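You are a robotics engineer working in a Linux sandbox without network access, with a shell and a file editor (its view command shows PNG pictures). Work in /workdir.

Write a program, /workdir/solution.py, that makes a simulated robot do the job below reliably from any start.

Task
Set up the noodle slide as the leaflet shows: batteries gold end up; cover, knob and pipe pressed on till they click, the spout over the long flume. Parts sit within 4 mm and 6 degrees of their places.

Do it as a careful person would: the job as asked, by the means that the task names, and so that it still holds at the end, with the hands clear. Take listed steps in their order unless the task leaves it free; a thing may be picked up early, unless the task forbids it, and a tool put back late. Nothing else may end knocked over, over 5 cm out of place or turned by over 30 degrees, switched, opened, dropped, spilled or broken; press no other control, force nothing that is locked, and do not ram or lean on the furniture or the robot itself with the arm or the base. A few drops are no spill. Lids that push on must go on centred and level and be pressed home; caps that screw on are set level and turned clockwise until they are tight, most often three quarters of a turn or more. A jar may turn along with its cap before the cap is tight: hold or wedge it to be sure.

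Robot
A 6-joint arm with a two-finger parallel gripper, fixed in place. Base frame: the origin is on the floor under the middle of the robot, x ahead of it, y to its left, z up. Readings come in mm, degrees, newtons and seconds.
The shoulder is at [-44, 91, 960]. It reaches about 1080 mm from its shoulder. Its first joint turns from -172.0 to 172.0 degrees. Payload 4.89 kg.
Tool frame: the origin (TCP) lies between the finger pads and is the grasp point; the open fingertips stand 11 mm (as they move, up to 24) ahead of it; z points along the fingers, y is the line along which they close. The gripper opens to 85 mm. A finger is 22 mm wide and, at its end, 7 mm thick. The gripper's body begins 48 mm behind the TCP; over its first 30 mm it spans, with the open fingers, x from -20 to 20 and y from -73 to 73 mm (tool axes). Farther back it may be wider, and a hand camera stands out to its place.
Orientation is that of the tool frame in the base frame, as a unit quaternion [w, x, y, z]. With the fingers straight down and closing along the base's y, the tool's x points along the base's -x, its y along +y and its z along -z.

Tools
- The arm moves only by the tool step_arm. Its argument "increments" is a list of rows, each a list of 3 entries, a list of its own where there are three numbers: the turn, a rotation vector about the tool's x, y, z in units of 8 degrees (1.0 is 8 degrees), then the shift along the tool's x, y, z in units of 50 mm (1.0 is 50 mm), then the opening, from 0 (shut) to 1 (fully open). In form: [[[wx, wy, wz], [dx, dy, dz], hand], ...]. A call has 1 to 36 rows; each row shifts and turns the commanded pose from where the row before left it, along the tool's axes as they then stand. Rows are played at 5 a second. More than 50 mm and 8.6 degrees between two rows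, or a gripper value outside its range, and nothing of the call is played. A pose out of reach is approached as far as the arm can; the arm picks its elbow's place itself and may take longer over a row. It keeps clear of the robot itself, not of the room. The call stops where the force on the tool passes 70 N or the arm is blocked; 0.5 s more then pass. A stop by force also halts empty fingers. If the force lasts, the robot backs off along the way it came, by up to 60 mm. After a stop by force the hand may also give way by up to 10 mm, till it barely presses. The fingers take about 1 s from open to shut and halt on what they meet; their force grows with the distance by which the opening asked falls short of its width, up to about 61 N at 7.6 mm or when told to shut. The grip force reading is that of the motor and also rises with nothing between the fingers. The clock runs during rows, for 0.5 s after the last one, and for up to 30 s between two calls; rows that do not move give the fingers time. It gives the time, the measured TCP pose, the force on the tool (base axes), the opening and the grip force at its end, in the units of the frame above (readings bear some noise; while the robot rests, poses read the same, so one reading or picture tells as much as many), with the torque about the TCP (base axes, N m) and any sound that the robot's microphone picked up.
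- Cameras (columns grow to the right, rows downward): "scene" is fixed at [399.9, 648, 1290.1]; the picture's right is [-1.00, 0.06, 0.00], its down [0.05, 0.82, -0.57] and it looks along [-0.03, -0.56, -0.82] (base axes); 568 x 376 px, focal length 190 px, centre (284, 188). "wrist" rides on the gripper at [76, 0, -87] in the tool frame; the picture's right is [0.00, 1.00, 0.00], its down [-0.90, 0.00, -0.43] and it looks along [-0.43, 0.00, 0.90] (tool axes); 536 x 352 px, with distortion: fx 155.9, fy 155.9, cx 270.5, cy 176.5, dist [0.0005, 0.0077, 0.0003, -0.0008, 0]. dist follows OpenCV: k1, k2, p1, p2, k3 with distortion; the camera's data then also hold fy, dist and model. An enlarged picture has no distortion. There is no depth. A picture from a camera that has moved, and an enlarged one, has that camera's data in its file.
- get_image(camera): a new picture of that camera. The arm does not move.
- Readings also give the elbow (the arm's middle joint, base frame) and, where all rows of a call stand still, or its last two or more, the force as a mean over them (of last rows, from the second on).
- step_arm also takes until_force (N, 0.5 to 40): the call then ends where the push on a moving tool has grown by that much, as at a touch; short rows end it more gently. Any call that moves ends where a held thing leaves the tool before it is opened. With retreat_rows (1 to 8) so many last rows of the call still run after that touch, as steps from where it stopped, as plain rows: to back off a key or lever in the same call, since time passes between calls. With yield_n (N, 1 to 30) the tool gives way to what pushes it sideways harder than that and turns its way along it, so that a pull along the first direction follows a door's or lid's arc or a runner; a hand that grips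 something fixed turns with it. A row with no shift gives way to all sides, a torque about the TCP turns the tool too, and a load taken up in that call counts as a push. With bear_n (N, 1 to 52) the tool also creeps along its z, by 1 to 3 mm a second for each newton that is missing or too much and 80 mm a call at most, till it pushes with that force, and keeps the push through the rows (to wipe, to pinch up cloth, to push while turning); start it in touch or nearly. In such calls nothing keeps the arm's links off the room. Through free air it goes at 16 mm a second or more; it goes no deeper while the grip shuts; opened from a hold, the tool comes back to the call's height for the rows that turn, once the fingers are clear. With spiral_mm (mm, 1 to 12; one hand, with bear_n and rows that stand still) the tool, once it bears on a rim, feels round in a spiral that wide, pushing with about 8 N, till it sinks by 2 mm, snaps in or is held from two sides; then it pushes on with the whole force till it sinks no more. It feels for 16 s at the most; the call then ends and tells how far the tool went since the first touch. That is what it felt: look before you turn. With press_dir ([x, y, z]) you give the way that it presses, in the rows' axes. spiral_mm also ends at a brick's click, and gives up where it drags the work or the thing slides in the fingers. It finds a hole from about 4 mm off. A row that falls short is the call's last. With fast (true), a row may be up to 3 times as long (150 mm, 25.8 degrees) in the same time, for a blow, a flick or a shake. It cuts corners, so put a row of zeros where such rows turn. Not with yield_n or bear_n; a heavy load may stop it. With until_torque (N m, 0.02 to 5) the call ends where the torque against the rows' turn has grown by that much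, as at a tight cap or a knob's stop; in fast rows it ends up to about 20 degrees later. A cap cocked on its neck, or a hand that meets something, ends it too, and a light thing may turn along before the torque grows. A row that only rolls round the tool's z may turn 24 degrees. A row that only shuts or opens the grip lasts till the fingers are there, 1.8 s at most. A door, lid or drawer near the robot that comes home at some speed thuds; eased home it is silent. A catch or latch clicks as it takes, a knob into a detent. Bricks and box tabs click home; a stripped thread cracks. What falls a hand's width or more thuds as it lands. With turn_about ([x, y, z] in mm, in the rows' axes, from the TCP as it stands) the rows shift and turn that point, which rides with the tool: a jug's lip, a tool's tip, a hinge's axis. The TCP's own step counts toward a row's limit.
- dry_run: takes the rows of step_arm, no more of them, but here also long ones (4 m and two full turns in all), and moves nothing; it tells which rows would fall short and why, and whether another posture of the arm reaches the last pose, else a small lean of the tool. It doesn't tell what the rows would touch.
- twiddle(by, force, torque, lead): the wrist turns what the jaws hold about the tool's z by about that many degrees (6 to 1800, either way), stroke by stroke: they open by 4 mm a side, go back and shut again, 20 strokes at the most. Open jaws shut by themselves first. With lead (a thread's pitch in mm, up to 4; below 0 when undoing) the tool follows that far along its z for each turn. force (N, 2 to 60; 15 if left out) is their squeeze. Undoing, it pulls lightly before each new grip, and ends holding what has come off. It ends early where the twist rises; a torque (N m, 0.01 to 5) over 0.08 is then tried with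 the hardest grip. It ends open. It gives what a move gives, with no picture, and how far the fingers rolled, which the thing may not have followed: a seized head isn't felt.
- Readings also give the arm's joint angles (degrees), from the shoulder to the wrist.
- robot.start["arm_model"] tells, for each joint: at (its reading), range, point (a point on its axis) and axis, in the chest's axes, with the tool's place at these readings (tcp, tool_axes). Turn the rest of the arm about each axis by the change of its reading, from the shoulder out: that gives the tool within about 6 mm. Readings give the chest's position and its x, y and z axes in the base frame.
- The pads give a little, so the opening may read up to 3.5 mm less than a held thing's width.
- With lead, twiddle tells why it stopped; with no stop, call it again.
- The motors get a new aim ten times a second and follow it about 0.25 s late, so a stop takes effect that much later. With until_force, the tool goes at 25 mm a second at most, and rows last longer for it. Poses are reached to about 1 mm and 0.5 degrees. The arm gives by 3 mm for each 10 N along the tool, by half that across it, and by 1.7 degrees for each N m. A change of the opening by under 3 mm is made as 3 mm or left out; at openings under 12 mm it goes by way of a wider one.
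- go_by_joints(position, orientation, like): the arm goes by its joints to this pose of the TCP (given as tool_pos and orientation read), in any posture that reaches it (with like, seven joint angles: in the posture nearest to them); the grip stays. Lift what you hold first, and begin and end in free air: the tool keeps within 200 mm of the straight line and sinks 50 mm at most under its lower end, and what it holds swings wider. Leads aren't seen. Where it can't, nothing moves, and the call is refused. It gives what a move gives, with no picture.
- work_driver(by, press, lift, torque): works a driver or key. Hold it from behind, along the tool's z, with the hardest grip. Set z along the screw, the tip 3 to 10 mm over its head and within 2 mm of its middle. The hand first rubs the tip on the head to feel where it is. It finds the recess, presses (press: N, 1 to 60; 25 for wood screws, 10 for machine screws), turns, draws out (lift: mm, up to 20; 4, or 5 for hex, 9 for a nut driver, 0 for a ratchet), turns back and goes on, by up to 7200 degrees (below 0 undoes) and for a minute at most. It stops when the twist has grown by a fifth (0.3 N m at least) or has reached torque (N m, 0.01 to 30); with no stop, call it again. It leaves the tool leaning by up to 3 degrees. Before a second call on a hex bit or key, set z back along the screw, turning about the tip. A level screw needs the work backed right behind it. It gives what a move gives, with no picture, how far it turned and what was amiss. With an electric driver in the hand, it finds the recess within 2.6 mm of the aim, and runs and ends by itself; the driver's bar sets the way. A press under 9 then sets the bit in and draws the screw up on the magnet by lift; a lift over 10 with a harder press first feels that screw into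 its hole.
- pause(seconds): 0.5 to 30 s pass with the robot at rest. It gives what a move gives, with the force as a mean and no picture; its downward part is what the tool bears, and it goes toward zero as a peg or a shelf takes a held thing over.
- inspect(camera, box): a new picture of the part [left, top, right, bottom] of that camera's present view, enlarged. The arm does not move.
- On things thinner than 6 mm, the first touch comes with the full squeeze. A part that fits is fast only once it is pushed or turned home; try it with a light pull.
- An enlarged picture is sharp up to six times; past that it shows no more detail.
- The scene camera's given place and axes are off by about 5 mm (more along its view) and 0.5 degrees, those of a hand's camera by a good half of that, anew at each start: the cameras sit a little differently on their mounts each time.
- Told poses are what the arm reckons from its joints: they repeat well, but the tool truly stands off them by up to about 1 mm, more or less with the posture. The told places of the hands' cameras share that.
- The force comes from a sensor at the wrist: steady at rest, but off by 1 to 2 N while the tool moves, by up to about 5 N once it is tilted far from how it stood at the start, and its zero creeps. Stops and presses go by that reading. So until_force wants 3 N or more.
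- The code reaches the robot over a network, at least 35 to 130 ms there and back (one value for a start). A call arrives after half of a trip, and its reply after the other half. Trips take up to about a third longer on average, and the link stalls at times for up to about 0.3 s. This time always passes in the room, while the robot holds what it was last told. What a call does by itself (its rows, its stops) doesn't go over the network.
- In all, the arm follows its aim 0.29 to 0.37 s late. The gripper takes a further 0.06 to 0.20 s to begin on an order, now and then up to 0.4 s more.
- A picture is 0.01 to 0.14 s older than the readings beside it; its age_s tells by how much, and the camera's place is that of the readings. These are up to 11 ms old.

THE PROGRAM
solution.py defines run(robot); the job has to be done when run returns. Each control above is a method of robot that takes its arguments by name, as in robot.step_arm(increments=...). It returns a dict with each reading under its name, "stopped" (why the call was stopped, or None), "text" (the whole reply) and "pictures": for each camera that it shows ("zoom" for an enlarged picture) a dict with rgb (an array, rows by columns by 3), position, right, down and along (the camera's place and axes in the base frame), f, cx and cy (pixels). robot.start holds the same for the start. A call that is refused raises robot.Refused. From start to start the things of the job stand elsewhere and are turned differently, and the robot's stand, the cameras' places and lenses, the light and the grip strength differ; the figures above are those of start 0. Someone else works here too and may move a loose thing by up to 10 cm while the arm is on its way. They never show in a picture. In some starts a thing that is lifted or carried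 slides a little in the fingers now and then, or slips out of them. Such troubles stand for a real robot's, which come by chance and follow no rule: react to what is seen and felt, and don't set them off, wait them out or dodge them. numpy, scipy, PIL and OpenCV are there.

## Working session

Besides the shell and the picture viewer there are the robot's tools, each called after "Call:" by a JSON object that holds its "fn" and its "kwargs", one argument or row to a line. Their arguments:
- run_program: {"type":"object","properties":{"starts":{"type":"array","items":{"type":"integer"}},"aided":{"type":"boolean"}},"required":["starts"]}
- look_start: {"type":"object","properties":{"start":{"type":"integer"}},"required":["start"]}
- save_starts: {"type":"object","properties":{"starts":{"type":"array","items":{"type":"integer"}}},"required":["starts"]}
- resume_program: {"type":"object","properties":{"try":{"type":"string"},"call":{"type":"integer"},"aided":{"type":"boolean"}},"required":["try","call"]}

Start 0 reads:
t: 0.0
tool_pos: [320.0, 498.8, 1092.9]
orientation: [0.0, -0.001, 1.0, 0.001]
force: [0.0, 0.0, 0.0]
torque: [0.0, 0.0, 0.0]
gripper_width: 85.1
grip_force: 0.1
joint angles: [48.7, 7.7, 0.0, 89.0, 96.8, 90.0, 48.6]
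elbow: [92.1, 48.0, 1381.1]
chest position: [-0.1, -0.0, 959.9]
chest axes: [[1.0, 0.0, 0.0], [0.0, 1.0, 0.0], [0.0, 0.0, 1.0]]
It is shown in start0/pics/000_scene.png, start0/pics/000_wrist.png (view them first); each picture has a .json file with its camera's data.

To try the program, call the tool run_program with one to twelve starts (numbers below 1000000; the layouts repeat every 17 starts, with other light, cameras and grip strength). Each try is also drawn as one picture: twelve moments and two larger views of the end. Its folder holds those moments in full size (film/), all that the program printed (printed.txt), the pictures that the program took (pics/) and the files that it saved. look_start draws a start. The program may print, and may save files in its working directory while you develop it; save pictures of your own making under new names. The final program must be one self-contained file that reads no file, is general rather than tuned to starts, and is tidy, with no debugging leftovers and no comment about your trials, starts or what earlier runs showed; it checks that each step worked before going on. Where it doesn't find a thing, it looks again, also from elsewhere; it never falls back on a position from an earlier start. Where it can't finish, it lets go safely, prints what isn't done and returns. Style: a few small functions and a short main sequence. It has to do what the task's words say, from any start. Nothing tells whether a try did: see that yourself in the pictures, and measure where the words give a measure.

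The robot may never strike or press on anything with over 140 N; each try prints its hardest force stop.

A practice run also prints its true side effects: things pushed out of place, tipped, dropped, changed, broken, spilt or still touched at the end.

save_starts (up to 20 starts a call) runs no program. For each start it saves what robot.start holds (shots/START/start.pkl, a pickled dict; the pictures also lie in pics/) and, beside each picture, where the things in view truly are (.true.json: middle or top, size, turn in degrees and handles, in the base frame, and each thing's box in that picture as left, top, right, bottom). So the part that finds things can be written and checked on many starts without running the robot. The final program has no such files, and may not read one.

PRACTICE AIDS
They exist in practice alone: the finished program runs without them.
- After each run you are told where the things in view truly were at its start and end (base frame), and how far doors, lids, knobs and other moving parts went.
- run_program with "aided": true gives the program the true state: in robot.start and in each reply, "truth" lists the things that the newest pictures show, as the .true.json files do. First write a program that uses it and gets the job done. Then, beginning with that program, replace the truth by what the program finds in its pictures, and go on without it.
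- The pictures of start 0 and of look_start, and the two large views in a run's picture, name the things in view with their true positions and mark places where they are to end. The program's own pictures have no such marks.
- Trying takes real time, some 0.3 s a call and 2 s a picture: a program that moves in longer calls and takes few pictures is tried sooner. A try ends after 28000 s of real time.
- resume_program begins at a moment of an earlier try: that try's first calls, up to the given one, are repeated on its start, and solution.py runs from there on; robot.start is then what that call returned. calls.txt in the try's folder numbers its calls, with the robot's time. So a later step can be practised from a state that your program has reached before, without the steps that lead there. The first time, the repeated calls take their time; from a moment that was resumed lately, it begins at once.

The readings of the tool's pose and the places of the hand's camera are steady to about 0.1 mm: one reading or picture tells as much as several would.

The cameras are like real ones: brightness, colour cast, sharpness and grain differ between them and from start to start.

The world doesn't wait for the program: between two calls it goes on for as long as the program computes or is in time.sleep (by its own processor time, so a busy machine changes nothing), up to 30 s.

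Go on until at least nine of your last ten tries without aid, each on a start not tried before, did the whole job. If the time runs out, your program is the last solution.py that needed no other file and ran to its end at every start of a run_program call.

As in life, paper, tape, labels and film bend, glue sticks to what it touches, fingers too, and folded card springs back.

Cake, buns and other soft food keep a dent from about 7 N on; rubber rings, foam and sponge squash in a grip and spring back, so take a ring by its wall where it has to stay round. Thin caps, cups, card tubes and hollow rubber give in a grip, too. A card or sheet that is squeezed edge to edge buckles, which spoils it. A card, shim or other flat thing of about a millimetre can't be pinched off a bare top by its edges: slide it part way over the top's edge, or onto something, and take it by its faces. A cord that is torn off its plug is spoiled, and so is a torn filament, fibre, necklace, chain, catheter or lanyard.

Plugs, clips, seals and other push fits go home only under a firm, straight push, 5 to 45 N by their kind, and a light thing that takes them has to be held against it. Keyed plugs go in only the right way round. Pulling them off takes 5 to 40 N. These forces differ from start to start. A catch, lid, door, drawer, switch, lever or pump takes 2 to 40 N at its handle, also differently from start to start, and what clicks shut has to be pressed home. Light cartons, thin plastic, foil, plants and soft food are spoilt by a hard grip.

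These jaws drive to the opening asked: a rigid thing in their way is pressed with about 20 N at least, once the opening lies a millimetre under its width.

```bash
cd /workdir; ls -laR . | head -50; cat start0/pics/*.json; nproc; free -g; python3 -c "import numpy, scipy, cv2, PIL; print(numpy.__version__, scipy.__version__, cv2.__version__, PIL.__version__)"
```

```text
.:
total 16
drwxr-xr-x  4 agent agent 4096 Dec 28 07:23 .
drwxr-xr-x 22 root  root  4096 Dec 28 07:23 ..
drwxr-xr-x  2 agent agent 4096 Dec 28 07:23 pics
drwxr-xr-x  3 agent agent 4096 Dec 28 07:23 start0

./pics:
total 8
drwxr-xr-x 2 agent agent 4096 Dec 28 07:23 .
drwxr-xr-x 4 agent agent 4096 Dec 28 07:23 ..

./start0:
total 12
drwxr-xr-x 3 agent agent 4096 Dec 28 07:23 .
drwxr-xr-x 4 agent agent 4096 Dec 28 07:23 ..
drwxr-xr-x 2 agent agent 4096 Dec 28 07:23 pics

./start0/pics:
total 620
drwxr-xr-x 2 agent agent   4096 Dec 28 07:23 .
drwxr-xr-x 3 agent agent   4096 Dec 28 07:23 ..
-rw-r--r-- 1 agent agent    195 Jan  1  1970 000_scene.json
-rw-r--r-- 1 agent agent 331266 Jan  1  1970 000_scene.png
-rw-r--r-- 1 agent agent    271 Jan  1  1970 000_wrist.json
-rw-r--r-- 1 agent agent 285597 Jan  1  1970 000_wrist.png
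{"position": [399.9, 648.0, 1290.1], "right": [-0.9984, 0.0562, 0.0], "down": [0.0463, 0.8237, -0.5651], "along": [-0.0317, -0.5642, -0.825], "f": 190.3, "cx": 284.0, "cy": 188.0, "age_s": 0.037}{"position": [244.2, 499.8, 1180.9], "right": [-0.0028, 1.0, 0.0007], "down": [0.9028, 0.0022, 0.4302], "along": [0.4302, 0.0019, -0.9028], "f": 155.9, "cx": 270.5, "cy": 176.5, "fy": 155.9, "dist": [0.0005, 0.0077, 0.0003, -0.0008, 0], "model": "radial", "age_s": 0.028}2
               total        used        free      shared  buff/cache   available
Mem:               3           0           3           0           0           3
Swap:              0           0           0
2.3.5 1.16.1 4.12.0 12.3.0
```

View /workdir/start0/pics/000_scene.png

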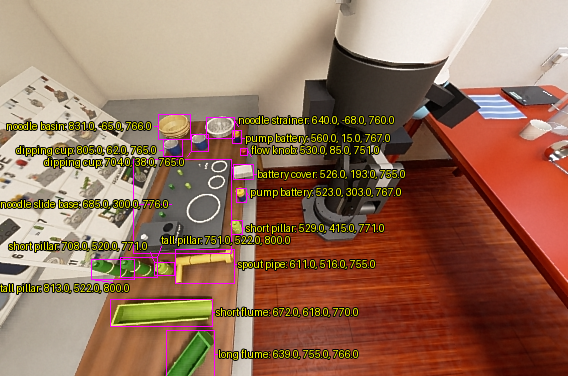

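View /workdir/start0/pics/000_wrist.png

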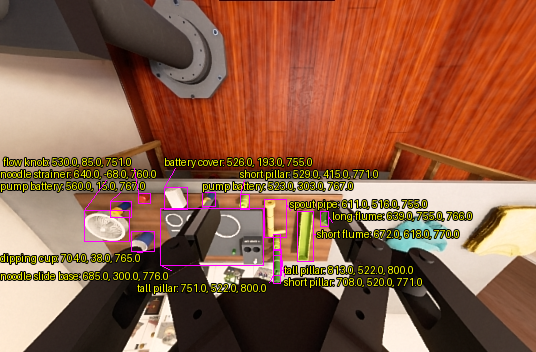

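Call:
{"fn": "save_starts", "kwargs": {
  "starts": [0,1,2,3,4,5,6,7,8,9,10,11,12,13,14,15,16]
}}

```text
shots/0: start.pkl, pics/000_scene.true.json, pics/000_wrist.true.json
shots/1: start.pkl, pics/000_scene.true.json, pics/000_wrist.true.json
shots/2: start.pkl, pics/000_scene.true.json, pics/000_wrist.true.json
shots/3: start.pkl, pics/000_scene.true.json, pics/000_wrist.true.json
shots/4: start.pkl, pics/000_scene.true.json, pics/000_wrist.true.json
shots/5: start.pkl, pics/000_scene.true.json, pics/000_wrist.true.json
shots/6: start.pkl, pics/000_scene.true.json, pics/000_wrist.true.json
shots/7: start.pkl, pics/000_scene.true.json, pics/000_wrist.true.json
shots/8: start.pkl, pics/000_scene.true.json, pics/000_wrist.true.json
shots/9: start.pkl, pics/000_scene.true.json, pics/000_wrist.true.json
shots/10: start.pkl, pics/000_scene.true.json, pics/000_wrist.true.json
shots/11: start.pkl, pics/000_scene.true.json, pics/000_wrist.true.json
shots/12: start.pkl, pics/000_scene.true.json, pics/000_wrist.true.json
shots/13: start.pkl, pics/000_scene.true.json, pics/000_wrist.true.json
shots/14: start.pkl, pics/000_scene.true.json, pics/000_wrist.true.json
shots/15: start.pkl, pics/000_scene.true.json, pics/000_wrist.true.json
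shots/16: start.pkl, pics/000_scene.true.json, pics/000_wrist.true.json
```

Call:
{"fn": "look_start", "kwargs": {
  "start": 1
}}

```text
t: 0.0
tool_pos: [372.7, 444.9, 1007.0]
orientation: [0.0, 0.0, 1.0, 0.0]
force: [0.0, 0.0, 0.0]
torque: [0.0, 0.0, 0.0]
gripper_width: 85.1
grip_force: 0.1
joint angles: [40.6, 7.8, 0.0, 101.8, 109.7, 90.0, 40.6]
elbow: [98.9, 42.8, 1381.0]
chest position: [0.0, -0.0, 959.9]
chest axes: [[1.0, 0.0004, 0.0], [-0.0004, 1.0, 0.0], [0.0, 0.0, 1.0]]
pictures: runs/002_start1/pics/000_scene.png, runs/002_start1/pics/000_wrist.png
```

```bash
cd /workdir; ls shots/0 shots/0/pics; python3 -c "
import json,pickle
d=json.load(open('shots/0/pics/000_scene.true.json'))
print(type(d))
for x in (d if isinstance(d,list) else d.items()): print(x)
s=pickle.load(open('shots/0/start.pkl','rb'))
for k,v in s.items():
    if k!='pictures': print(k,':',v)
print({k:{a:(b if a!='rgb' else b.shape) for a,b in v.items()} for k,v in s['pictures'].items()})
"
```

```text
shots/0:
pics
start.pkl

shots/0/pics:
000_scene.json
000_scene.png
000_scene.true.json
000_wrist.json
000_wrist.png
000_wrist.true.json
<class 'dict'>
('time_s', 0.0)
('things', [{'name': 'noodle slide base', 'centre': [685.0, 300.0, 776.0], 'size': [340.0, 220.0, 68.0], 'yaw': -90.0, 'tilt': 0, 'foot_top_z': [742.0, 810.0], 'box': [133, 159, 231, 253]}, {'name': 'pump battery', 'centre': [523.0, 303.0, 767.0], 'size': [26.0, 26.0, 50.0], 'yaw': 169.0, 'tilt': 0, 'foot_top_z': [742.0, 792.0], 'box': [236, 188, 246, 202]}, {'name': 'dipping cup', 'centre': [805.0, 62.0, 765.0], 'size': [56.0, 56.0, 46.0], 'yaw': -90.0, 'tilt': 0, 'foot_top_z': [742.0, 788.0], 'box': [163, 139, 182, 156]}, {'name': 'tall pillar', 'centre': [813.0, 522.0, 800.0], 'size': [24.0, 24.0, 116.0], 'yaw': -90.0, 'tilt':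 0, 'foot_top_z': [742.0, 858.0], 'box': [91, 259, 134, 279]}, {'name': 'short pillar', 'centre': [708.0, 520.0, 771.0], 'size': [24.0, 24.0, 59.0], 'yaw': 0.0, 'tilt': 0, 'foot_top_z': [742.0, 801.0], 'box': [154, 262, 174, 275]}, {'name': 'pump battery', 'centre': [560.0, 15.0, 767.0], 'size': [26.0, 26.0, 50.0], 'yaw': -90.0, 'tilt': 0, 'foot_top_z': [742.0, 792.0], 'box': [232, 130, 241, 143]}, {'name': 'dipping cup', 'centre': [704.0, 38.0, 765.0], 'size': [56.0, 56.0, 46.0], 'yaw': -173.0, 'tilt': 0, 'foot_top_z': [742.0, 788.0], 'box': [191, 134, 208, 151]}, {'name': 'tall pillar', 'centre': [751.0, 522.0, 800.0], 'size': [24.0, 24.0, 116.0], 'yaw': -90.0, 'tilt': 0, 'foot_top_z': [742.0, 858.0], 'box': [120, 257, 157, 277]}, {'name': 'short pillar', 'centre': [529.0, 415.0, 771.0], 'size': [24.0, 24.0, 59.0], 'yaw': -179.0, 'tilt': 0, 'foot_top_z': [742.0, 801.0], 'box': [231, 220, 242, 234]}, {'name': 'noodle basin', 'centre': [831.0, -65.0, 766.0], 'size': [120.0, 120.0, 48.0], 'yaw': 158.0, 'tilt': 0, 'foot_top_z': [742.0, 790.0], 'box': [158, 114, 190, 139]}, {'name': 'noodle strainer', 'centre': [640.0, -68.0, 760.0], 'size': [122.0, 122.0, 36.0], 'yaw': -90.0, 'tilt': 0, 'foot_top_z': [742.0, 778.0], 'box': [206, 117, 234, 138]}, {'name': 'short flume', 'centre': [672.0, 618.0, 770.0], 'size': [200.0, 38.0, 57.0], 'yaw': -180.0, 'tilt': 0, 'foot_top_z': [742.0, 799.0], 'box': [110, 299, 212, 326]}, {'name': 'long flume', 'centre': [639.0, 755.0, 766.0], 'size': [241.0, 38.0, 59.0], 'yaw': 49.0, 'tilt': 7, 'foot_top_z': [722.0, 809.0], 'box': [166, 330, 214, 376]}, {'name': 'battery cover', 'centre': [526.0, 193.0, 755.0], 'size': [66.0, 36.0, 26.0], 'yaw': 9.0, 'tilt': 0, 'foot_top_z': [742.0, 768.0], 'box': [233, 164, 253, 179]}, {'name': 'flow knob', 'centre':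 [530.0, 85.0, 751.0], 'size': [26.0, 26.0, 18.0], 'yaw': 157.0, 'tilt': 0, 'foot_top_z': [742.0, 760.0], 'box': [240, 148, 247, 155]}, {'name': 'spout pipe', 'centre': [611.0, 516.0, 755.0], 'size': [71.0, 36.0, 150.0], 'yaw': 92.0, 'tilt': 93, 'foot_top_z': [730.0, 780.0], 'box': [175, 249, 234, 283]}])
stopped : None
text : t: 0.0
tool_pos: [320.0, 498.8, 1092.9]
orientation: [0.0, -0.001, 1.0, 0.001]
force: [0.0, 0.0, 0.0]
torque: [0.0, 0.0, 0.0]
gripper_width: 85.1
grip_force: 0.1
joint angles: [48.7, 7.7, 0.0, 89.0, 96.8, 90.0, 48.6]
elbow: [92.1, 48.0, 1381.1]
chest position: [-0.1, -0.0, 959.9]
chest axes: [[1.0, 0.0, 0.0], [0.0, 1.0, 0.0], [0.0, 0.0, 1.0]]
t : 0.0
tool_pos : [320.0, 498.8, 1092.9]
orientation : [0.0, -0.001, 1.0, 0.001]
force : [0.0, 0.0, 0.0]
torque : [0.0, 0.0, 0.0]
gripper_width : 85.1
grip_force : 0.1
joint angles : [48.7, 7.7, 0.0, 89.0, 96.8, 90.0, 48.6]
elbow : [92.1, 48.0, 1381.1]
chest position : [-0.1, -0.0, 959.9]
chest axes : [[1.0, 0.0, 0.0], [0.0, 1.0, 0.0], [0.0, 0.0, 1.0]]
arm_model : {'at': [48.71, 7.73, 0.0, 89.04, 96.85, 89.99, 48.64], 'range': [[-170.0, 170.0], [-95.0, 112.0], [0.0, 0.0], [2.0, 164.0], [-66.0, 273.0], [-170.0, 170.0], [-175.0, 175.0]], 'point': [[60.0, 0.0, 0.0], [-43.7, 91.1, 0.0], [-43.7, 91.1, 0.0], [92.5, 47.6, 421.1], [349.3, 340.0, 374.9], [253.9, 423.8, 374.9], [320.0, 499.1, 275.0]], 'axis': [[0.0, 0.0, 1.0], [-0.7514, 0.6599, 0.0], [0.0, 0.0, 0.0], [-0.7514, 0.6599, 0.0], [0.7514, -0.6599, 0.0], [-0.6599, -0.7514, -0.0013], [0.0008, 0.0011, -1.0]], 'slides': [False, False, False, False, False, False, False], 'tcp': [320.1, 499.2, 133.0], 'tool_axes': [[-1.0, -0.0012, -0.0008], [-0.0012, 1.0, 0.0011], [0.0008, 0.0011, -1.0]]}
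{'scene': {'position': array([ 399.9,  648. , 1290.1]), 'right': array([-0.9984,  0.0562,  0.    ]), 'down': array([ 0.0463,  0.8237, -0.5651]), 'along': array([-0.0317, -0.5642, -0.825 ]), 'f': 190.3, 'cx': 284.0, 'cy': 188.0, 'age_s': 0.037, 'rgb': (376, 568, 3)}, 'wrist': {'position': array([ 244.2,  499.8, 1180.9]), 'right': array([-2.8e-03,  1.0e+00,  7.0e-04]), 'down': array([0.9028, 0.0022, 0.4302]), 'along': array([ 0.4302,  0.0019, -0.9028]), 'f': 155.9, 'cx': 270.5, 'cy': 176.5, 'fy': 155.9, 'dist': array([ 0.0005,  0.0077,  0.0003, -0.0008,  0.    ]), 'model': 'radial', 'age_s': 0.028, 'rgb': (352, 536, 3)}}
```

View /workdir/runs/002_start1/pics/000_scene.png

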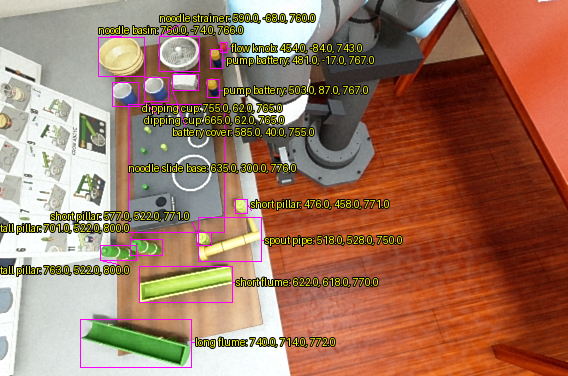

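```bash
cd /workdir; python3 -c "
import json,pickle
for i in range(17):
    s=pickle.load(open(f'shots/{i}/start.pkl','rb'))
    c=s['pictures']['scene']; w=s['pictures']['wrist']
    print('==',i,s['tool_pos'],'scene',c['position'],c['along'],c['f'],c['rgb'].shape,'wrist f',w['f'],w['rgb'].shape, s['chest position'], s['arm_model']['point'][0])
    T={}
    for cam in ('scene','wrist'):
        d=json.load(open(f'shots/{i}/pics/000_{cam}.true.json'))
        for t in d['things']:
            T[(t['name'],tuple(t['centre']))]=t
    for k in sorted(T):
        t=T[k]; print('   ',t['name'],t['centre'],t['size'],t['yaw'],t['tilt'],t['foot_top_z'],{a:b for a,b in t.items() if a not in ('name','centre','size','yaw','tilt','foot_top_z','box')} or '')
" > layouts.txt; wc layouts.txt; head -90 layouts.txt; grep == layouts.txt
python3 -c "
from PIL import Image
ims=[Image.open(f'/workdir/shots/{i}/pics/000_scene.png') for i in range(17)]
W,H=568,376
for k in range(2):
    m=Image.new('RGB',(W*3,H*3))
    for j,im in enumerate(ims[k*9:k*9+9]): m.paste(im,((j%3)*W,(j//3)*H))
    m.save(f'/workdir/m{k}.png')
"
```

```text
  289  3794 25280 layouts.txt
== 0 [320.0, 498.8, 1092.9] scene [ 399.9  648.  1290.1] [-0.0317 -0.5642 -0.825 ] 190.3 (376, 568, 3) wrist f 155.9 (352, 536, 3) [-0.1, -0.0, 959.9] [60.0, 0.0, 0.0]
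    battery cover [526.0, 193.0, 755.0] [66.0, 36.0, 26.0] 9.0 0 [742.0, 768.0] 
    dipping cup [704.0, 38.0, 765.0] [56.0, 56.0, 46.0] -173.0 0 [742.0, 788.0] 
    dipping cup [805.0, 62.0, 765.0] [56.0, 56.0, 46.0] -90.0 0 [742.0, 788.0] 
    flow knob [530.0, 85.0, 751.0] [26.0, 26.0, 18.0] 157.0 0 [742.0, 760.0] 
    long flume [639.0, 755.0, 766.0] [241.0, 38.0, 59.0] 49.0 7 [722.0, 809.0] 
    noodle basin [831.0, -65.0, 766.0] [120.0, 120.0, 48.0] 158.0 0 [742.0, 790.0] 
    noodle slide base [685.0, 300.0, 776.0] [340.0, 220.0, 68.0] -90.0 0 [742.0, 810.0] 
    noodle strainer [640.0, -68.0, 760.0] [122.0, 122.0, 36.0] -90.0 0 [742.0, 778.0] 
    pump battery [523.0, 303.0, 767.0] [26.0, 26.0, 50.0] 169.0 0 [742.0, 792.0] 
    pump battery [560.0, 15.0, 767.0] [26.0, 26.0, 50.0] -90.0 0 [742.0, 792.0] 
    short flume [672.0, 618.0, 770.0] [200.0, 38.0, 57.0] -180.0 0 [742.0, 799.0] 
    short pillar [529.0, 415.0, 771.0] [24.0, 24.0, 59.0] -179.0 0 [742.0, 801.0] 
    short pillar [708.0, 520.0, 771.0] [24.0, 24.0, 59.0] 0.0 0 [742.0, 801.0] 
    spout pipe [611.0, 516.0, 755.0] [71.0, 36.0, 150.0] 92.0 93 [730.0, 780.0] 
    tall pillar [751.0, 522.0, 800.0] [24.0, 24.0, 116.0] -90.0 0 [742.0, 858.0] 
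    tall pillar [813.0, 522.0, 800.0] [24.0, 24.0, 116.0] -90.0 0 [742.0, 858.0] 
== 1 [372.7, 444.9, 1007.0] scene [ 399.8  648.9 1449.6] [-0.0625 -0.3146 -0.9472] 279.1 (376, 568, 3) wrist f 155.9 (352, 536, 3) [0.0, -0.0, 959.9] [60.0, 0.0, 0.0]
    battery cover [585.0, 40.0, 755.0] [66.0, 36.0, 26.0] 164.0 0 [742.0, 768.0] 
    dipping cup [665.0, 62.0, 765.0] [56.0, 56.0, 46.0] -90.0 0 [742.0, 788.0] 
    dipping cup [755.0, 62.0, 765.0] [56.0, 56.0, 46.0] -90.0 0 [742.0, 788.0] 
    flow knob [454.0, -84.0, 743.0] [26.0, 26.0, 18.0] -78.0 84 [725.0, 761.0] 
    long flume [740.0, 714.0, 772.0] [241.0, 38.0, 59.0] -23.0 0 [742.0, 801.0] 
    noodle basin [760.0, -74.0, 766.0] [120.0, 120.0, 48.0] -91.0 0 [742.0, 790.0] 
    noodle slide base [635.0, 300.0, 776.0] [340.0, 220.0, 68.0] -90.0 0 [742.0, 810.0] 
    noodle strainer [590.0, -68.0, 760.0] [122.0, 122.0, 36.0] -90.0 0 [742.0, 778.0] 
    pump battery [481.0, -17.0, 767.0] [26.0, 26.0, 50.0] 57.0 0 [742.0, 792.0] 
    pump battery [503.0, 87.0, 767.0] [26.0, 26.0, 50.0] 160.0 0 [742.0, 792.0] 
    short flume [622.0, 618.0, 770.0] [200.0, 38.0, 57.0] -180.0 0 [742.0, 799.0] 
    short pillar [476.0, 458.0, 771.0] [24.0, 24.0, 59.0] -162.0 0 [742.0, 801.0] 
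    short pillar [577.0, 522.0, 771.0] [24.0, 24.0, 59.0] -90.0 0 [742.0, 801.0] 
    spout pipe [518.0, 528.0, 750.0] [71.0, 36.0, 150.0] -82.0 93 [719.0, 782.0] 
    tall pillar [701.0, 522.0, 800.0] [24.0, 24.0, 116.0] -90.0 0 [742.0, 858.0] 
    tall pillar [763.0, 522.0, 800.0] [24.0, 24.0, 116.0] -90.0 0 [742.0, 858.0] 
== 2 [453.1, 250.6, 1079.4] scene [ 401.5  648.2 1290.3] [ 0.4032 -0.5088 -0.7606] 230.8 (376, 568, 3) wrist f 155.9 (352, 536, 3) [-0.1, -0.0, 959.9] [60.0, 0.0, 0.0]
    battery cover [583.0, -40.0, 755.0] [66.0, 36.0, 26.0] -90.0 0 [742.0, 768.0] 
    dipping cup [656.0, -34.0, 765.0] [56.0, 56.0, 46.0] 56.0 0 [742.0, 788.0] 
    dipping cup [841.0, -91.0, 753.0] [56.0, 56.0, 46.0] 113.0 0 [730.0, 776.0] 
    flow knob [496.0, 128.0, 751.0] [26.0, 26.0, 18.0] -173.0 0 [742.0, 760.0] 
    long flume [633.0, 595.0, 772.0] [241.0, 38.0, 59.0] 180.0 0 [742.0, 801.0] 
    noodle basin [727.0, -165.0, 766.0] [120.0, 120.0, 48.0] -90.0 0 [742.0, 790.0] 
    noodle slide base [635.0, 200.0, 776.0] [340.0, 220.0, 68.0] -90.0 0 [742.0, 810.0] 
    noodle strainer [506.0, -172.0, 760.0] [122.0, 122.0, 36.0] -40.0 0 [742.0, 778.0] 
    pump battery [474.0, 80.0, 767.0] [26.0, 26.0, 50.0] 99.0 0 [742.0, 792.0] 
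    pump battery [499.0, -56.0, 767.0] [26.0, 26.0, 50.0] 152.0 0 [742.0, 792.0] 
    short flume [622.0, 518.0, 770.0] [200.0, 38.0, 57.0] 180.0 0 [742.0, 799.0] 
    short pillar [602.0, 421.0, 771.0] [24.0, 24.0, 59.0] 94.0 0 [742.0, 801.0] 
    short pillar [639.0, 422.0, 771.0] [24.0, 24.0, 59.0] -90.0 0 [742.0, 801.0] 
    spout pipe [491.0, 339.0, 750.0] [71.0, 36.0, 150.0] -53.0 95 [718.0, 782.0] 
    tall pillar [701.0, 422.0, 800.0] [24.0, 24.0, 116.0] -90.0 0 [742.0, 858.0] 
    tall pillar [763.0, 422.0, 800.0] [24.0, 24.0, 116.0] -90.0 0 [742.0, 858.0] 
== 3 [433.7, 258.7, 1079.3] scene [  51.6  499.2 1449.9] [ 0.4641 -0.2426 -0.8519] 258.0 (376, 568, 3) wrist f 155.9 (352, 536, 3) [-0.1, 0.0, 960.1] [60.0, 0.0, 0.0]
    battery cover [480.0, -44.0, 755.0] [66.0, 36.0, 26.0] -90.0 0 [742.0, 768.0] 
    dipping cup [562.0, -41.0, 765.0] [56.0, 56.0, 46.0] -90.0 0 [742.0, 788.0] 
    dipping cup [634.0, -24.0, 765.0] [56.0, 56.0, 46.0] -97.0 0 [742.0, 788.0] 
    flow knob [377.0, -134.0, 751.0] [26.0, 26.0, 18.0] -152.0 0 [742.0, 760.0] 
    long flume [476.0, 633.0, 769.0] [241.0, 38.0, 59.0] -23.0 7 [726.0, 812.0] 
    noodle basin [686.0, -160.0, 766.0] [120.0, 120.0, 48.0] -163.0 0 [742.0, 790.0] 
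    noodle slide base [531.0, 197.0, 776.0] [340.0, 220.0, 68.0] -90.0 0 [742.0, 810.0] 
    noodle strainer [488.0, -171.0, 760.0] [122.0, 122.0, 36.0] -90.0 0 [742.0, 778.0] 
    pump battery [383.0, 32.0, 767.0] [26.0, 26.0, 50.0] 62.0 0 [742.0, 792.0] 
    pump battery [407.0, -29.0, 767.0] [26.0, 26.0, 50.0] -90.0 0 [742.0, 792.0] 
    short flume [517.0, 515.0, 770.0] [200.0, 38.0, 57.0] -180.0 0 [742.0, 799.0] 
    short pillar [392.0, 115.0, 771.0] [24.0, 24.0, 59.0] 34.0 0 [742.0, 801.0] 
    short pillar [465.0, 401.0, 771.0] [24.0, 24.0, 59.0] 156.0 0 [742.0, 801.0] 
    spout pipe [362.0, 195.0, 751.0] [71.0, 36.0, 150.0] 155.0 90 [730.0, 773.0] 
    tall pillar [596.0, 419.0, 800.0] [24.0, 24.0, 116.0] -90.0 0 [742.0, 858.0] 
    tall pillar [658.0, 419.0, 800.0] [24.0, 24.0, 116.0] -90.0 0 [742.0, 858.0] 
== 4 [445.4, -48.8, 1045.5] scene [ 221.4  498.9 1450. ] [ 0.4061 -0.3089 -0.86  ] 254.5 (376, 568, 3) wrist f 155.9 (352, 536, 3) [-0.1, 0.1, 959.9] [60.0, 0.0, 0.0]
    battery cover [533.0, 60.0, 755.0] [66.0, 36.0, 26.0] -90.0 0 [742.0, 768.0] 
    dipping cup [604.0, 55.0, 765.0] [56.0, 56.0, 46.0] -29.0 0 [742.0, 788.0] 
    dipping cup [699.0, 44.0, 765.0] [56.0, 56.0, 46.0] 75.0 0 [742.0, 788.0] 
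    flow knob [470.0, 46.0, 751.0] [26.0, 26.0, 18.0] -165.0 0 [742.0, 760.0] 
    long flume [542.0, 726.0, 772.0] [241.0, 38.0, 59.0] 166.0 0 [742.0, 801.0] 
    noodle basin [677.0, -65.0, 766.0] [120.0, 120.0, 48.0] -90.0 0 [742.0, 790.0] 
    noodle slide base [585.0, 300.0, 776.0] [340.0, 220.0, 68.0] -90.0 0 [742.0, 810.0] 
    noodle strainer [540.0, -68.0, 760.0] [122.0, 122.0, 36.0] -90.0 0 [742.0, 778.0] 
    pump battery [441.0, 124.0, 767.0] [26.0, 26.0, 50.0] 160.0 0 [742.0, 792.0] 
    pump battery [484.0, 90.0, 767.0] [26.0, 26.0, 50.0] -88.0 0 [742.0, 792.0] 
    short flume [655.0, 597.0, 770.0] [200.0, 38.0, 57.0] 12.0 0 [742.0, 799.0] 
    short pillar [428.0, 516.0, 771.0] [24.0, 24.0, 59.0] 87.0 0 [742.0, 801.0] 
    short pillar [551.0, 522.0, 771.0] [24.0, 24.0, 59.0] -61.0 0 [742.0, 801.0] 
    spout pipe [418.0, 337.0, 751.0] [71.0, 36.0, 150.0] -2.0 92 [717.0, 785.0] 
    tall pillar [651.0, 522.0, 800.0] [24.0, 24.0, 116.0] -90.0 0 [742.0, 858.0] 
    tall pillar [713.0, 522.0, 800.0] [24.0, 24.0, 116.0] -90.0 0 [742.0, 858.0] 
== 5 [445.5, 223.8, 1057.5] scene [  52.9  649.  1291.2] [ 0.803 -0.282 -0.525] 248.8 (376, 568, 3) wrist f 155.9 (352, 536, 3) [0.0, -0.1, 960.1] [60.0, 0.0, 0.0]
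    battery cover [458.0, 137.0, 752.0] [66.0, 36.0, 26.0] 39.0 17 [729.0, 775.0] 
    dipping cup [685.0, 27.0, 765.0] [56.0, 56.0, 46.0] -161.0 0 [742.0, 788.0] 
    dipping cup [775.0, -7.0, 765.0] [56.0, 56.0, 46.0] -179.0 0 [742.0, 788.0] 
    flow knob [456.0, -87.0, 743.0] [26.0, 26.0, 18.0] -83.0 84 [725.0, 761.0] 
== 0 [320.0, 498.8, 1092.9] scene [ 399.9  648.  1290.1] [-0.0317 -0.5642 -0.825 ] 190.3 (376, 568, 3) wrist f 155.9 (352, 536, 3) [-0.1, -0.0, 959.9] [60.0, 0.0, 0.0]
== 1 [372.7, 444.9, 1007.0] scene [ 399.8  648.9 1449.6] [-0.0625 -0.3146 -0.9472] 279.1 (376, 568, 3) wrist f 155.9 (352, 536, 3) [0.0, -0.0, 959.9] [60.0, 0.0, 0.0]
== 2 [453.1, 250.6, 1079.4] scene [ 401.5  648.2 1290.3] [ 0.4032 -0.5088 -0.7606] 230.8 (376, 568, 3) wrist f 155.9 (352, 536, 3) [-0.1, -0.0, 959.9] [60.0, 0.0, 0.0]
== 3 [433.7, 258.7, 1079.3] scene [  51.6  499.2 1449.9] [ 0.4641 -0.2426 -0.8519] 258.0 (376, 568, 3) wrist f 155.9 (352, 536, 3) [-0.1, 0.0, 960.1] [60.0, 0.0, 0.0]
== 4 [445.4, -48.8, 1045.5] scene [ 221.4  498.9 1450. ] [ 0.4061 -0.3089 -0.86  ] 254.5 (376, 568, 3) wrist f 155.9 (352, 536, 3) [-0.1, 0.1, 959.9] [60.0, 0.0, 0.0]
== 5 [445.5, 223.8, 1057.5] scene [  52.9  649.  1291.2] [ 0.803 -0.282 -0.525] 248.8 (376, 568, 3) wrist f 155.9 (352, 536, 3) [0.0, -0.1, 960.1] [60.0, 0.0, 0.0]
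== 6 [399.3, 299.7, 1008.4] scene [  51.8  498.3 1290.5] [ 0.5149 -0.4689 -0.7177] 251.5 (376, 568, 3) wrist f 155.9 (352, 536, 3) [0.0, 0.1, 959.8] [60.0, 0.0, 0.0]
== 7 [589.0, 26.6, 990.8] scene [ 221.8  648.8 1450.1] [ 0.5016 -0.3382 -0.7963] 272.1 (376, 568, 3) wrist f 155.9 (352, 536, 3) [-0.1, -0.2, 960.0] [60.0, 0.0, 0.0]
== 8 [362.6, 257.2, 1092.3] scene [ 400.   499.3 1455.5] [ 0.0263 -0.1779 -0.9837] 236.6 (376, 568, 3) wrist f 155.9 (352, 536, 3) [0.1, 0.2, 959.9] [60.0, 0.0, 0.0]
== 9 [530.5, -60.6, 1009.6] scene [ 221.7  498.8 1450.2] [ 0.492  -0.3404 -0.8013] 264.4 (376, 568, 3) wrist f 155.9 (352, 536, 3) [-0.1, -0.1, 959.9] [60.0, 0.0, 0.0]
== 10 [560.2, 24.7, 1064.1] scene [ 219.9  648.5 1449.8] [-0.0141 -0.4404 -0.8977] 192.5 (376, 568, 3) wrist f 155.9 (352, 536, 3) [0.1, 0.1, 960.1] [60.0, 0.0, 0.0]
== 11 [547.0, 120.5, 1054.5] scene [ 400.4  648.1 1296. ] [ 0.1339 -0.542  -0.8296] 190.3 (376, 568, 3) wrist f 155.9 (352, 536, 3) [-0.1, -0.0, 960.0] [60.0, 0.0, 0.0]
== 12 [542.9, -205.9, 1045.7] scene [ 221.6  498.4 1290.3] [ 0.4582 -0.4629 -0.7587] 198.0 (376, 568, 3) wrist f 155.9 (352, 536, 3) [0.2, -0.1, 960.0] [60.0, 0.0, 0.0]
== 13 [543.0, 95.0, 1061.0] scene [ 401.7  648.8 1450.1] [ 0.4854 -0.3166 -0.815 ] 264.7 (376, 568, 3) wrist f 155.9 (352, 536, 3) [0.0, 0.2, 959.9] [60.0, 0.0, 0.0]
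== 14 [463.1, -12.7, 1016.5] scene [ 221.4  648.3 1450.2] [ 0.4139 -0.4643 -0.783 ] 290.2 (376, 568, 3) wrist f 155.9 (352, 536, 3) [0.0, 0.1, 960.1] [60.0, 0.0, 0.0]
== 15 [560.9, -46.0, 1001.2] scene [ 400.4  647.6 1290.4] [ 0.0915 -0.6807 -0.7268] 250.1 (376, 568, 3) wrist f 155.9 (352, 536, 3) [-0.1, -0.0, 959.9] [60.0, 0.0, 0.0]
== 16 [605.5, -123.2, 1034.7] scene [ 222.   498.8 1456.3] [ 0.5738 -0.3262 -0.7512] 255.3 (376, 568, 3) wrist f 155.9 (352, 536, 3) [-0.0, -0.1, 960.0] [60.0, 0.0, 0.0]
```

View /workdir/m0.png

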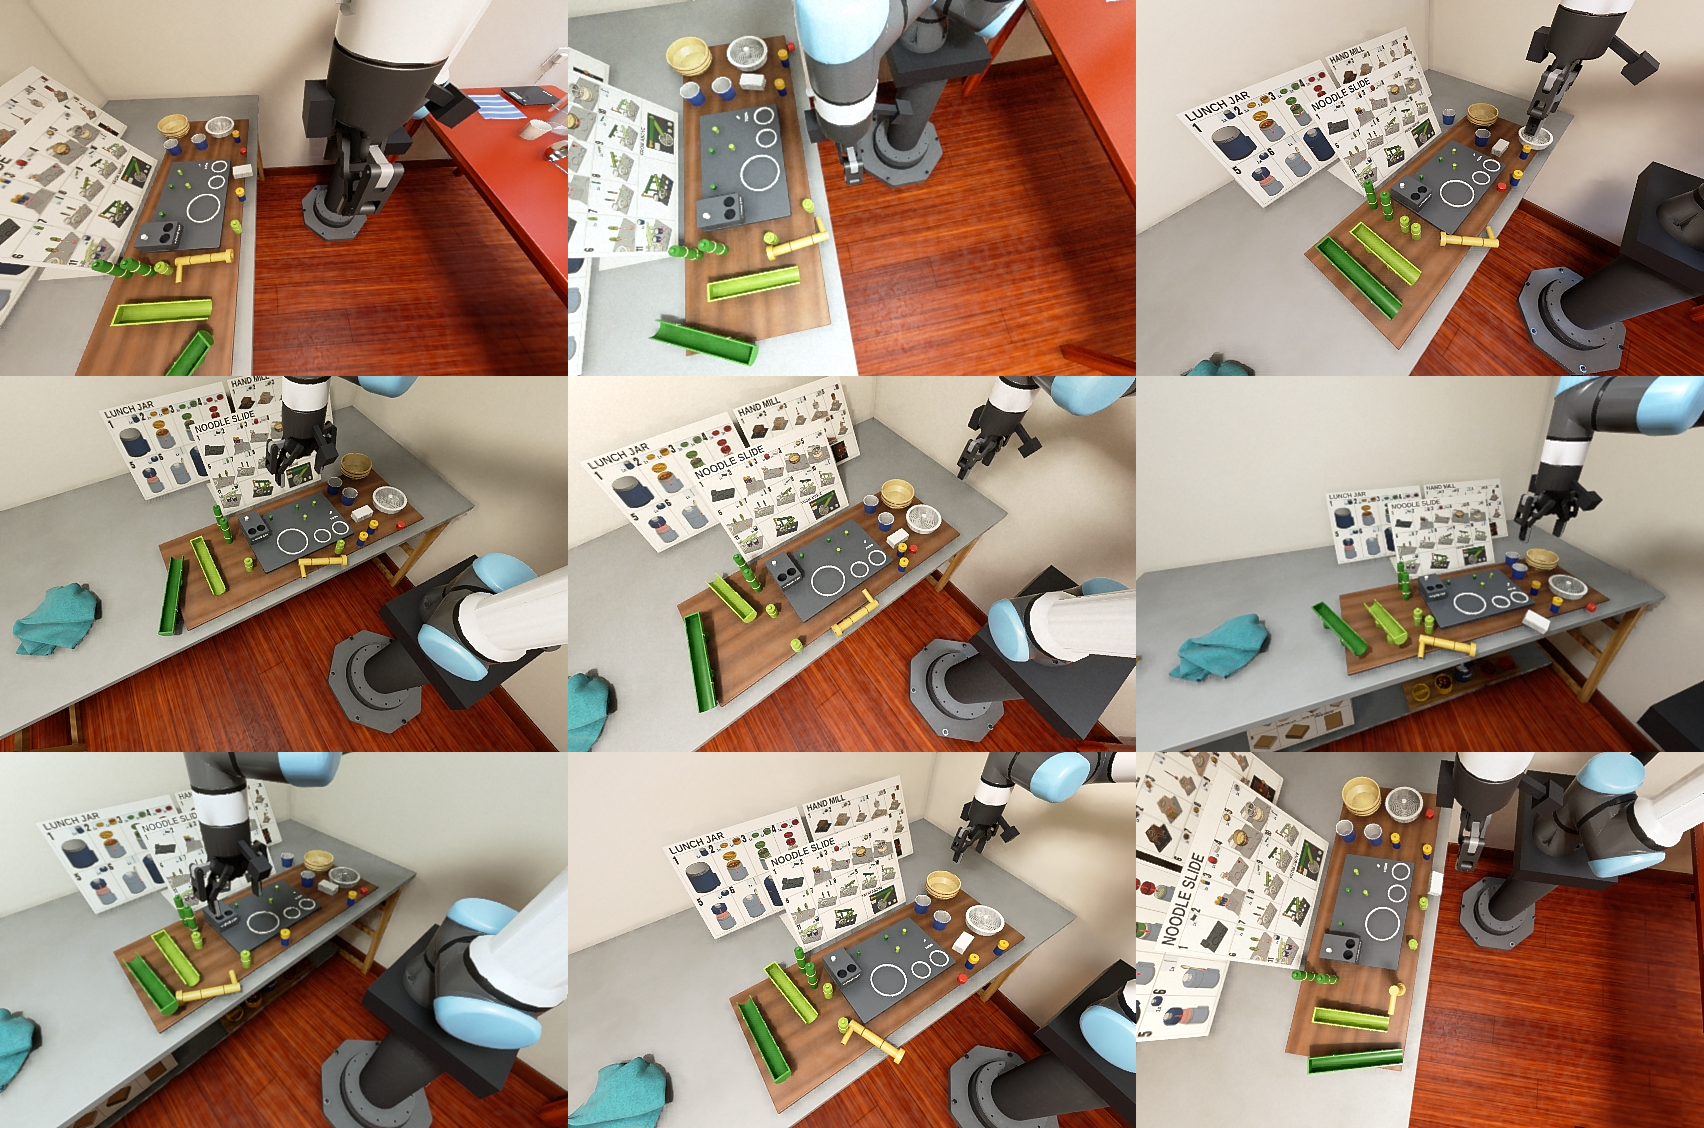

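```bash
cd /workdir; python3 -c "
import json,pickle
for i in range(17):
    T={}
    for cam in ('scene','wrist'):
        d=json.load(open(f'shots/{i}/pics/000_{cam}.true.json'))
        for t in d['things']:
            T[(t['name'],tuple(t['centre']))]=t
    b=[t for t in T.values() if 'base' in t['name']][0]
    print(i,'base',b['centre'],b['yaw'],len(T))
    s=''
    for k in sorted(T):
        t=T[k]
        if t is b: continue
        s+=' %s(%d,%d,%d|%d%s)'%(''.join(w[:2] for w in t['name'].split()),t['centre'][0]-b['centre'][0],t['centre'][1]-b['centre'][1],t['centre'][2],t['yaw'],' T%d'%t['tilt'] if t['tilt'] else '')
    print('  ',s)
"
```

```text
0 base [685.0, 300.0, 776.0] -90.0 16
    baco(-159,-107,755|9) dicu(19,-262,765|-173) dicu(120,-238,765|-90) flkn(-155,-215,751|157) lofl(-46,455,766|49 T7) noba(146,-365,766|158) nost(-45,-368,760|-90) puba(-162,3,767|169) puba(-125,-285,767|-90) shfl(-13,318,770|-180) shpi(-156,115,771|-179) shpi(23,220,771|0) sppi(-74,216,755|92 T93) tapi(66,222,800|-90) tapi(128,222,800|-90)
1 base [635.0, 300.0, 776.0] -90.0 16
    baco(-50,-260,755|164) dicu(30,-238,765|-90) dicu(120,-238,765|-90) flkn(-181,-384,743|-78 T84) lofl(105,414,772|-23) noba(125,-374,766|-91) nost(-45,-368,760|-90) puba(-154,-317,767|57) puba(-132,-213,767|160) shfl(-13,318,770|-180) shpi(-159,158,771|-162) shpi(-58,222,771|-90) sppi(-117,228,750|-82 T93) tapi(66,222,800|-90) tapi(128,222,800|-90)
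2 base [635.0, 200.0, 776.0] -90.0 16
    baco(-52,-240,755|-90) dicu(21,-234,765|56) dicu(206,-291,753|113) flkn(-139,-72,751|-173) lofl(-2,395,772|180) noba(92,-365,766|-90) nost(-129,-372,760|-40) puba(-161,-120,767|99) puba(-136,-256,767|152) shfl(-13,318,770|180) shpi(-33,221,771|94) shpi(4,222,771|-90) sppi(-144,139,750|-53 T95) tapi(66,222,800|-90) tapi(128,222,800|-90)
3 base [531.0, 197.0, 776.0] -90.0 16
    baco(-51,-241,755|-90) dicu(31,-238,765|-90) dicu(103,-221,765|-97) flkn(-154,-331,751|-152) lofl(-55,436,769|-23 T7) noba(155,-357,766|-163) nost(-43,-368,760|-90) puba(-148,-165,767|62) puba(-124,-226,767|-90) shfl(-14,318,770|-180) shpi(-139,-82,771|34) shpi(-66,204,771|156) sppi(-169,-2,751|155 T90) tapi(65,222,800|-90) tapi(127,222,800|-90)
4 base [585.0, 300.0, 776.0] -90.0 16
    baco(-52,-240,755|-90) dicu(19,-245,765|-29) dicu(114,-256,765|75) flkn(-115,-254,751|-165) lofl(-43,426,772|166) noba(92,-365,766|-90) nost(-45,-368,760|-90) puba(-144,-176,767|160) puba(-101,-210,767|-88) shfl(70,297,770|12) shpi(-157,216,771|87) shpi(-34,222,771|-61) sppi(-167,37,751|-2 T92) tapi(66,222,800|-90) tapi(128,222,800|-90)
5 base [635.0, 250.0, 776.0] -90.0 16
    baco(-177,-113,752|39 T17) dicu(50,-223,765|-161) dicu(140,-257,765|-179) flkn(-179,-337,743|-83 T84) lofl(-25,451,769|-154 T7) noba(92,-365,766|-90) nost(-75,-334,760|0) puba(-149,-210,767|43) puba(-56,-208,767|145) shfl(-47,321,770|15) shpi(-98,201,771|164) shpi(-58,222,771|-90) sppi(-183,185,749|148 T86) tapi(66,222,800|-90) tapi(128,222,800|-90)
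6 base [585.0, 100.0, 776.0] -90.0 16
    baco(-49,-269,755|9) dicu(30,-238,765|-90) dicu(207,-293,753|80) flkn(-150,-357,751|93) lofl(-42,401,772|4) noba(92,-365,766|-90) nost(-45,-368,760|-90) puba(-159,-265,767|84) puba(-148,39,767|-48) shfl(-13,318,770|-180) shpi(-139,175,771|112) shpi(13,239,771|-132) sppi(-141,294,755|-25 T95) tapi(66,222,800|-90) tapi(128,222,800|-90)
7 base [531.0, 318.0, 776.0] -90.0 16
    baco(-68,-242,755|-74) dicu(32,-238,765|-90) dicu(122,-237,765|-90) flkn(-157,-145,751|52) lofl(-4,398,772|3) noba(152,-364,766|-117) nost(-42,-369,760|-90) puba(-149,-314,767|-52) puba(-135,-200,767|-1) shfl(65,291,770|-172) shpi(-89,218,771|53) shpi(15,202,771|139) sppi(-165,185,752|112 T90) tapi(64,222,800|-90) tapi(126,223,800|-90)
8 base [585.0, 300.0, 776.0] -90.0 16
    baco(-184,-113,749|-89 T22) dicu(30,-238,765|-90) dicu(120,-238,765|-90) flkn(-132,-350,751|-90) lofl(-45,417,772|-168) noba(92,-365,766|-90) nost(-45,-368,760|-90) puba(-144,-204,767|-104) puba(-41,-228,767|150) shfl(-13,318,770|-180) shpi(-157,-36,771|73) shpi(-145,91,771|58) sppi(-125,240,817|90) tapi(66,222,800|-90) tapi(128,222,800|-90)
9 base [635.0, 250.0, 776.0] -90.0 16
    baco(-52,-240,755|-90) dicu(30,-238,765|-90) dicu(120,-238,765|-90) flkn(-163,-369,751|-102) lofl(-2,395,772|-180) noba(92,-365,766|-90) nost(-45,-368,760|-90) puba(-155,-282,767|180) puba(-141,-155,767|-16) shfl(-13,318,770|-180) shpi(-161,-27,771|169) shpi(-152,168,771|-148) sppi(-158,233,736|-26 T96) tapi(66,222,800|-90) tapi(128,222,800|-90)
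10 base [535.0, 200.0, 776.0] -90.0 16
    baco(-52,-240,755|-90) dicu(30,-238,765|-90) dicu(120,-238,765|-90) flkn(-132,-350,751|-90) lofl(35,462,766|41 T7) noba(121,-361,766|-83) nost(-45,-368,760|-90) puba(-148,-171,767|104) puba(-102,-217,767|-8) shfl(49,283,770|5) shpi(-152,222,771|95) shpi(-115,212,771|91) sppi(-184,95,760|-2 T92) tapi(66,222,800|-90) tapi(128,222,800|-90)
11 base [585.0, 200.0, 776.0] -90.0 16
    baco(-131,-227,755|-159) dicu(-40,-252,765|53) dicu(112,-222,765|-12) flkn(-161,-344,751|-145) lofl(0,432,772|-164) noba(109,-357,766|-96) nost(-45,-368,760|-90) puba(-157,-50,767|-87) puba(-150,-290,767|-112) shfl(-42,327,770|-174) shpi(-58,222,771|-90) shpi(117,351,771|-88) sppi(-125,240,817|90) tapi(66,222,800|-90) tapi(128,222,800|-90)
12 base [530.0, 151.0, 776.0] -90.0 16
    baco(-52,-240,755|-90) dicu(24,-228,765|120) dicu(120,-238,765|-90) flkn(-151,-328,751|-5) lofl(-3,395,772|-180) noba(93,-365,766|-90) nost(-44,-368,760|-90) puba(-125,-225,767|-90) puba(-124,-285,767|-90) shfl(84,300,770|-169) shpi(-149,133,771|-123) shpi(-15,235,771|-79) sppi(-84,187,755|-95 T93) tapi(65,222,800|-90) tapi(127,222,800|-90)
13 base [691.0, 165.0, 776.0] -85.0 16
    baco(-56,-259,755|-90) dicu(26,-256,765|-90) dicu(116,-256,765|-90) flkn(-141,-351,751|173) lofl(-24,439,766|52 T7) noba(89,-383,766|-90) nost(-48,-387,760|-90) puba(-161,-134,767|169) puba(-140,-285,767|-150) shfl(87,268,770|-178) shpi(-134,208,771|-41) shpi(-49,207,771|28) sppi(-150,277,752|75 T90) tapi(58,204,800|-90) tapi(120,204,800|-90)
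14 base [585.0, 200.0, 776.0] -90.0 16
    baco(-172,-114,753|-41 T17) dicu(-8,-241,765|24) dicu(184,-254,759|-174 T22) flkn(-150,-41,751|-131) lofl(-10,408,772|2) noba(92,-365,766|-90) nost(-45,-368,760|-90) puba(-125,-285,767|-90) puba(-100,-200,767|-31) shfl(-13,318,770|-180) shpi(-157,133,771|90) shpi(-152,355,771|-140) sppi(-156,220,736|48 T96) tapi(66,222,800|-90) tapi(128,222,800|-90)
15 base [585.0, 150.0, 776.0] -90.0 16
    baco(-180,-5,750|-89 T26) dicu(-29,-242,765|-45) dicu(120,-238,765|-90) flkn(-151,-329,751|-91) lofl(-2,395,772|180) noba(92,-365,766|-90) nost(-45,-368,760|-90) puba(-150,-148,767|76) puba(-142,-208,767|-28) shfl(-68,324,770|174) shpi(-140,227,771|134) shpi(-58,222,771|-90) sppi(-181,148,750|141 T86) tapi(66,222,800|-90) tapi(128,222,800|-90)
16 base [631.0, 256.0, 776.0] -90.0 16
    baco(-51,-240,755|-90) dicu(31,-238,765|-90) dicu(121,-237,765|-90) flkn(-150,-158,751|118) lofl(23,444,769|-25 T7) noba(94,-364,766|-90) nost(-43,-368,760|-90) puba(-161,-50,767|-15) puba(-123,-286,767|-90) shfl(19,319,770|170) shpi(-47,200,771|137) shpi(2,222,771|-90) sppi(-127,239,817|90) tapi(64,222,800|-90) tapi(126,223,800|-90)
```

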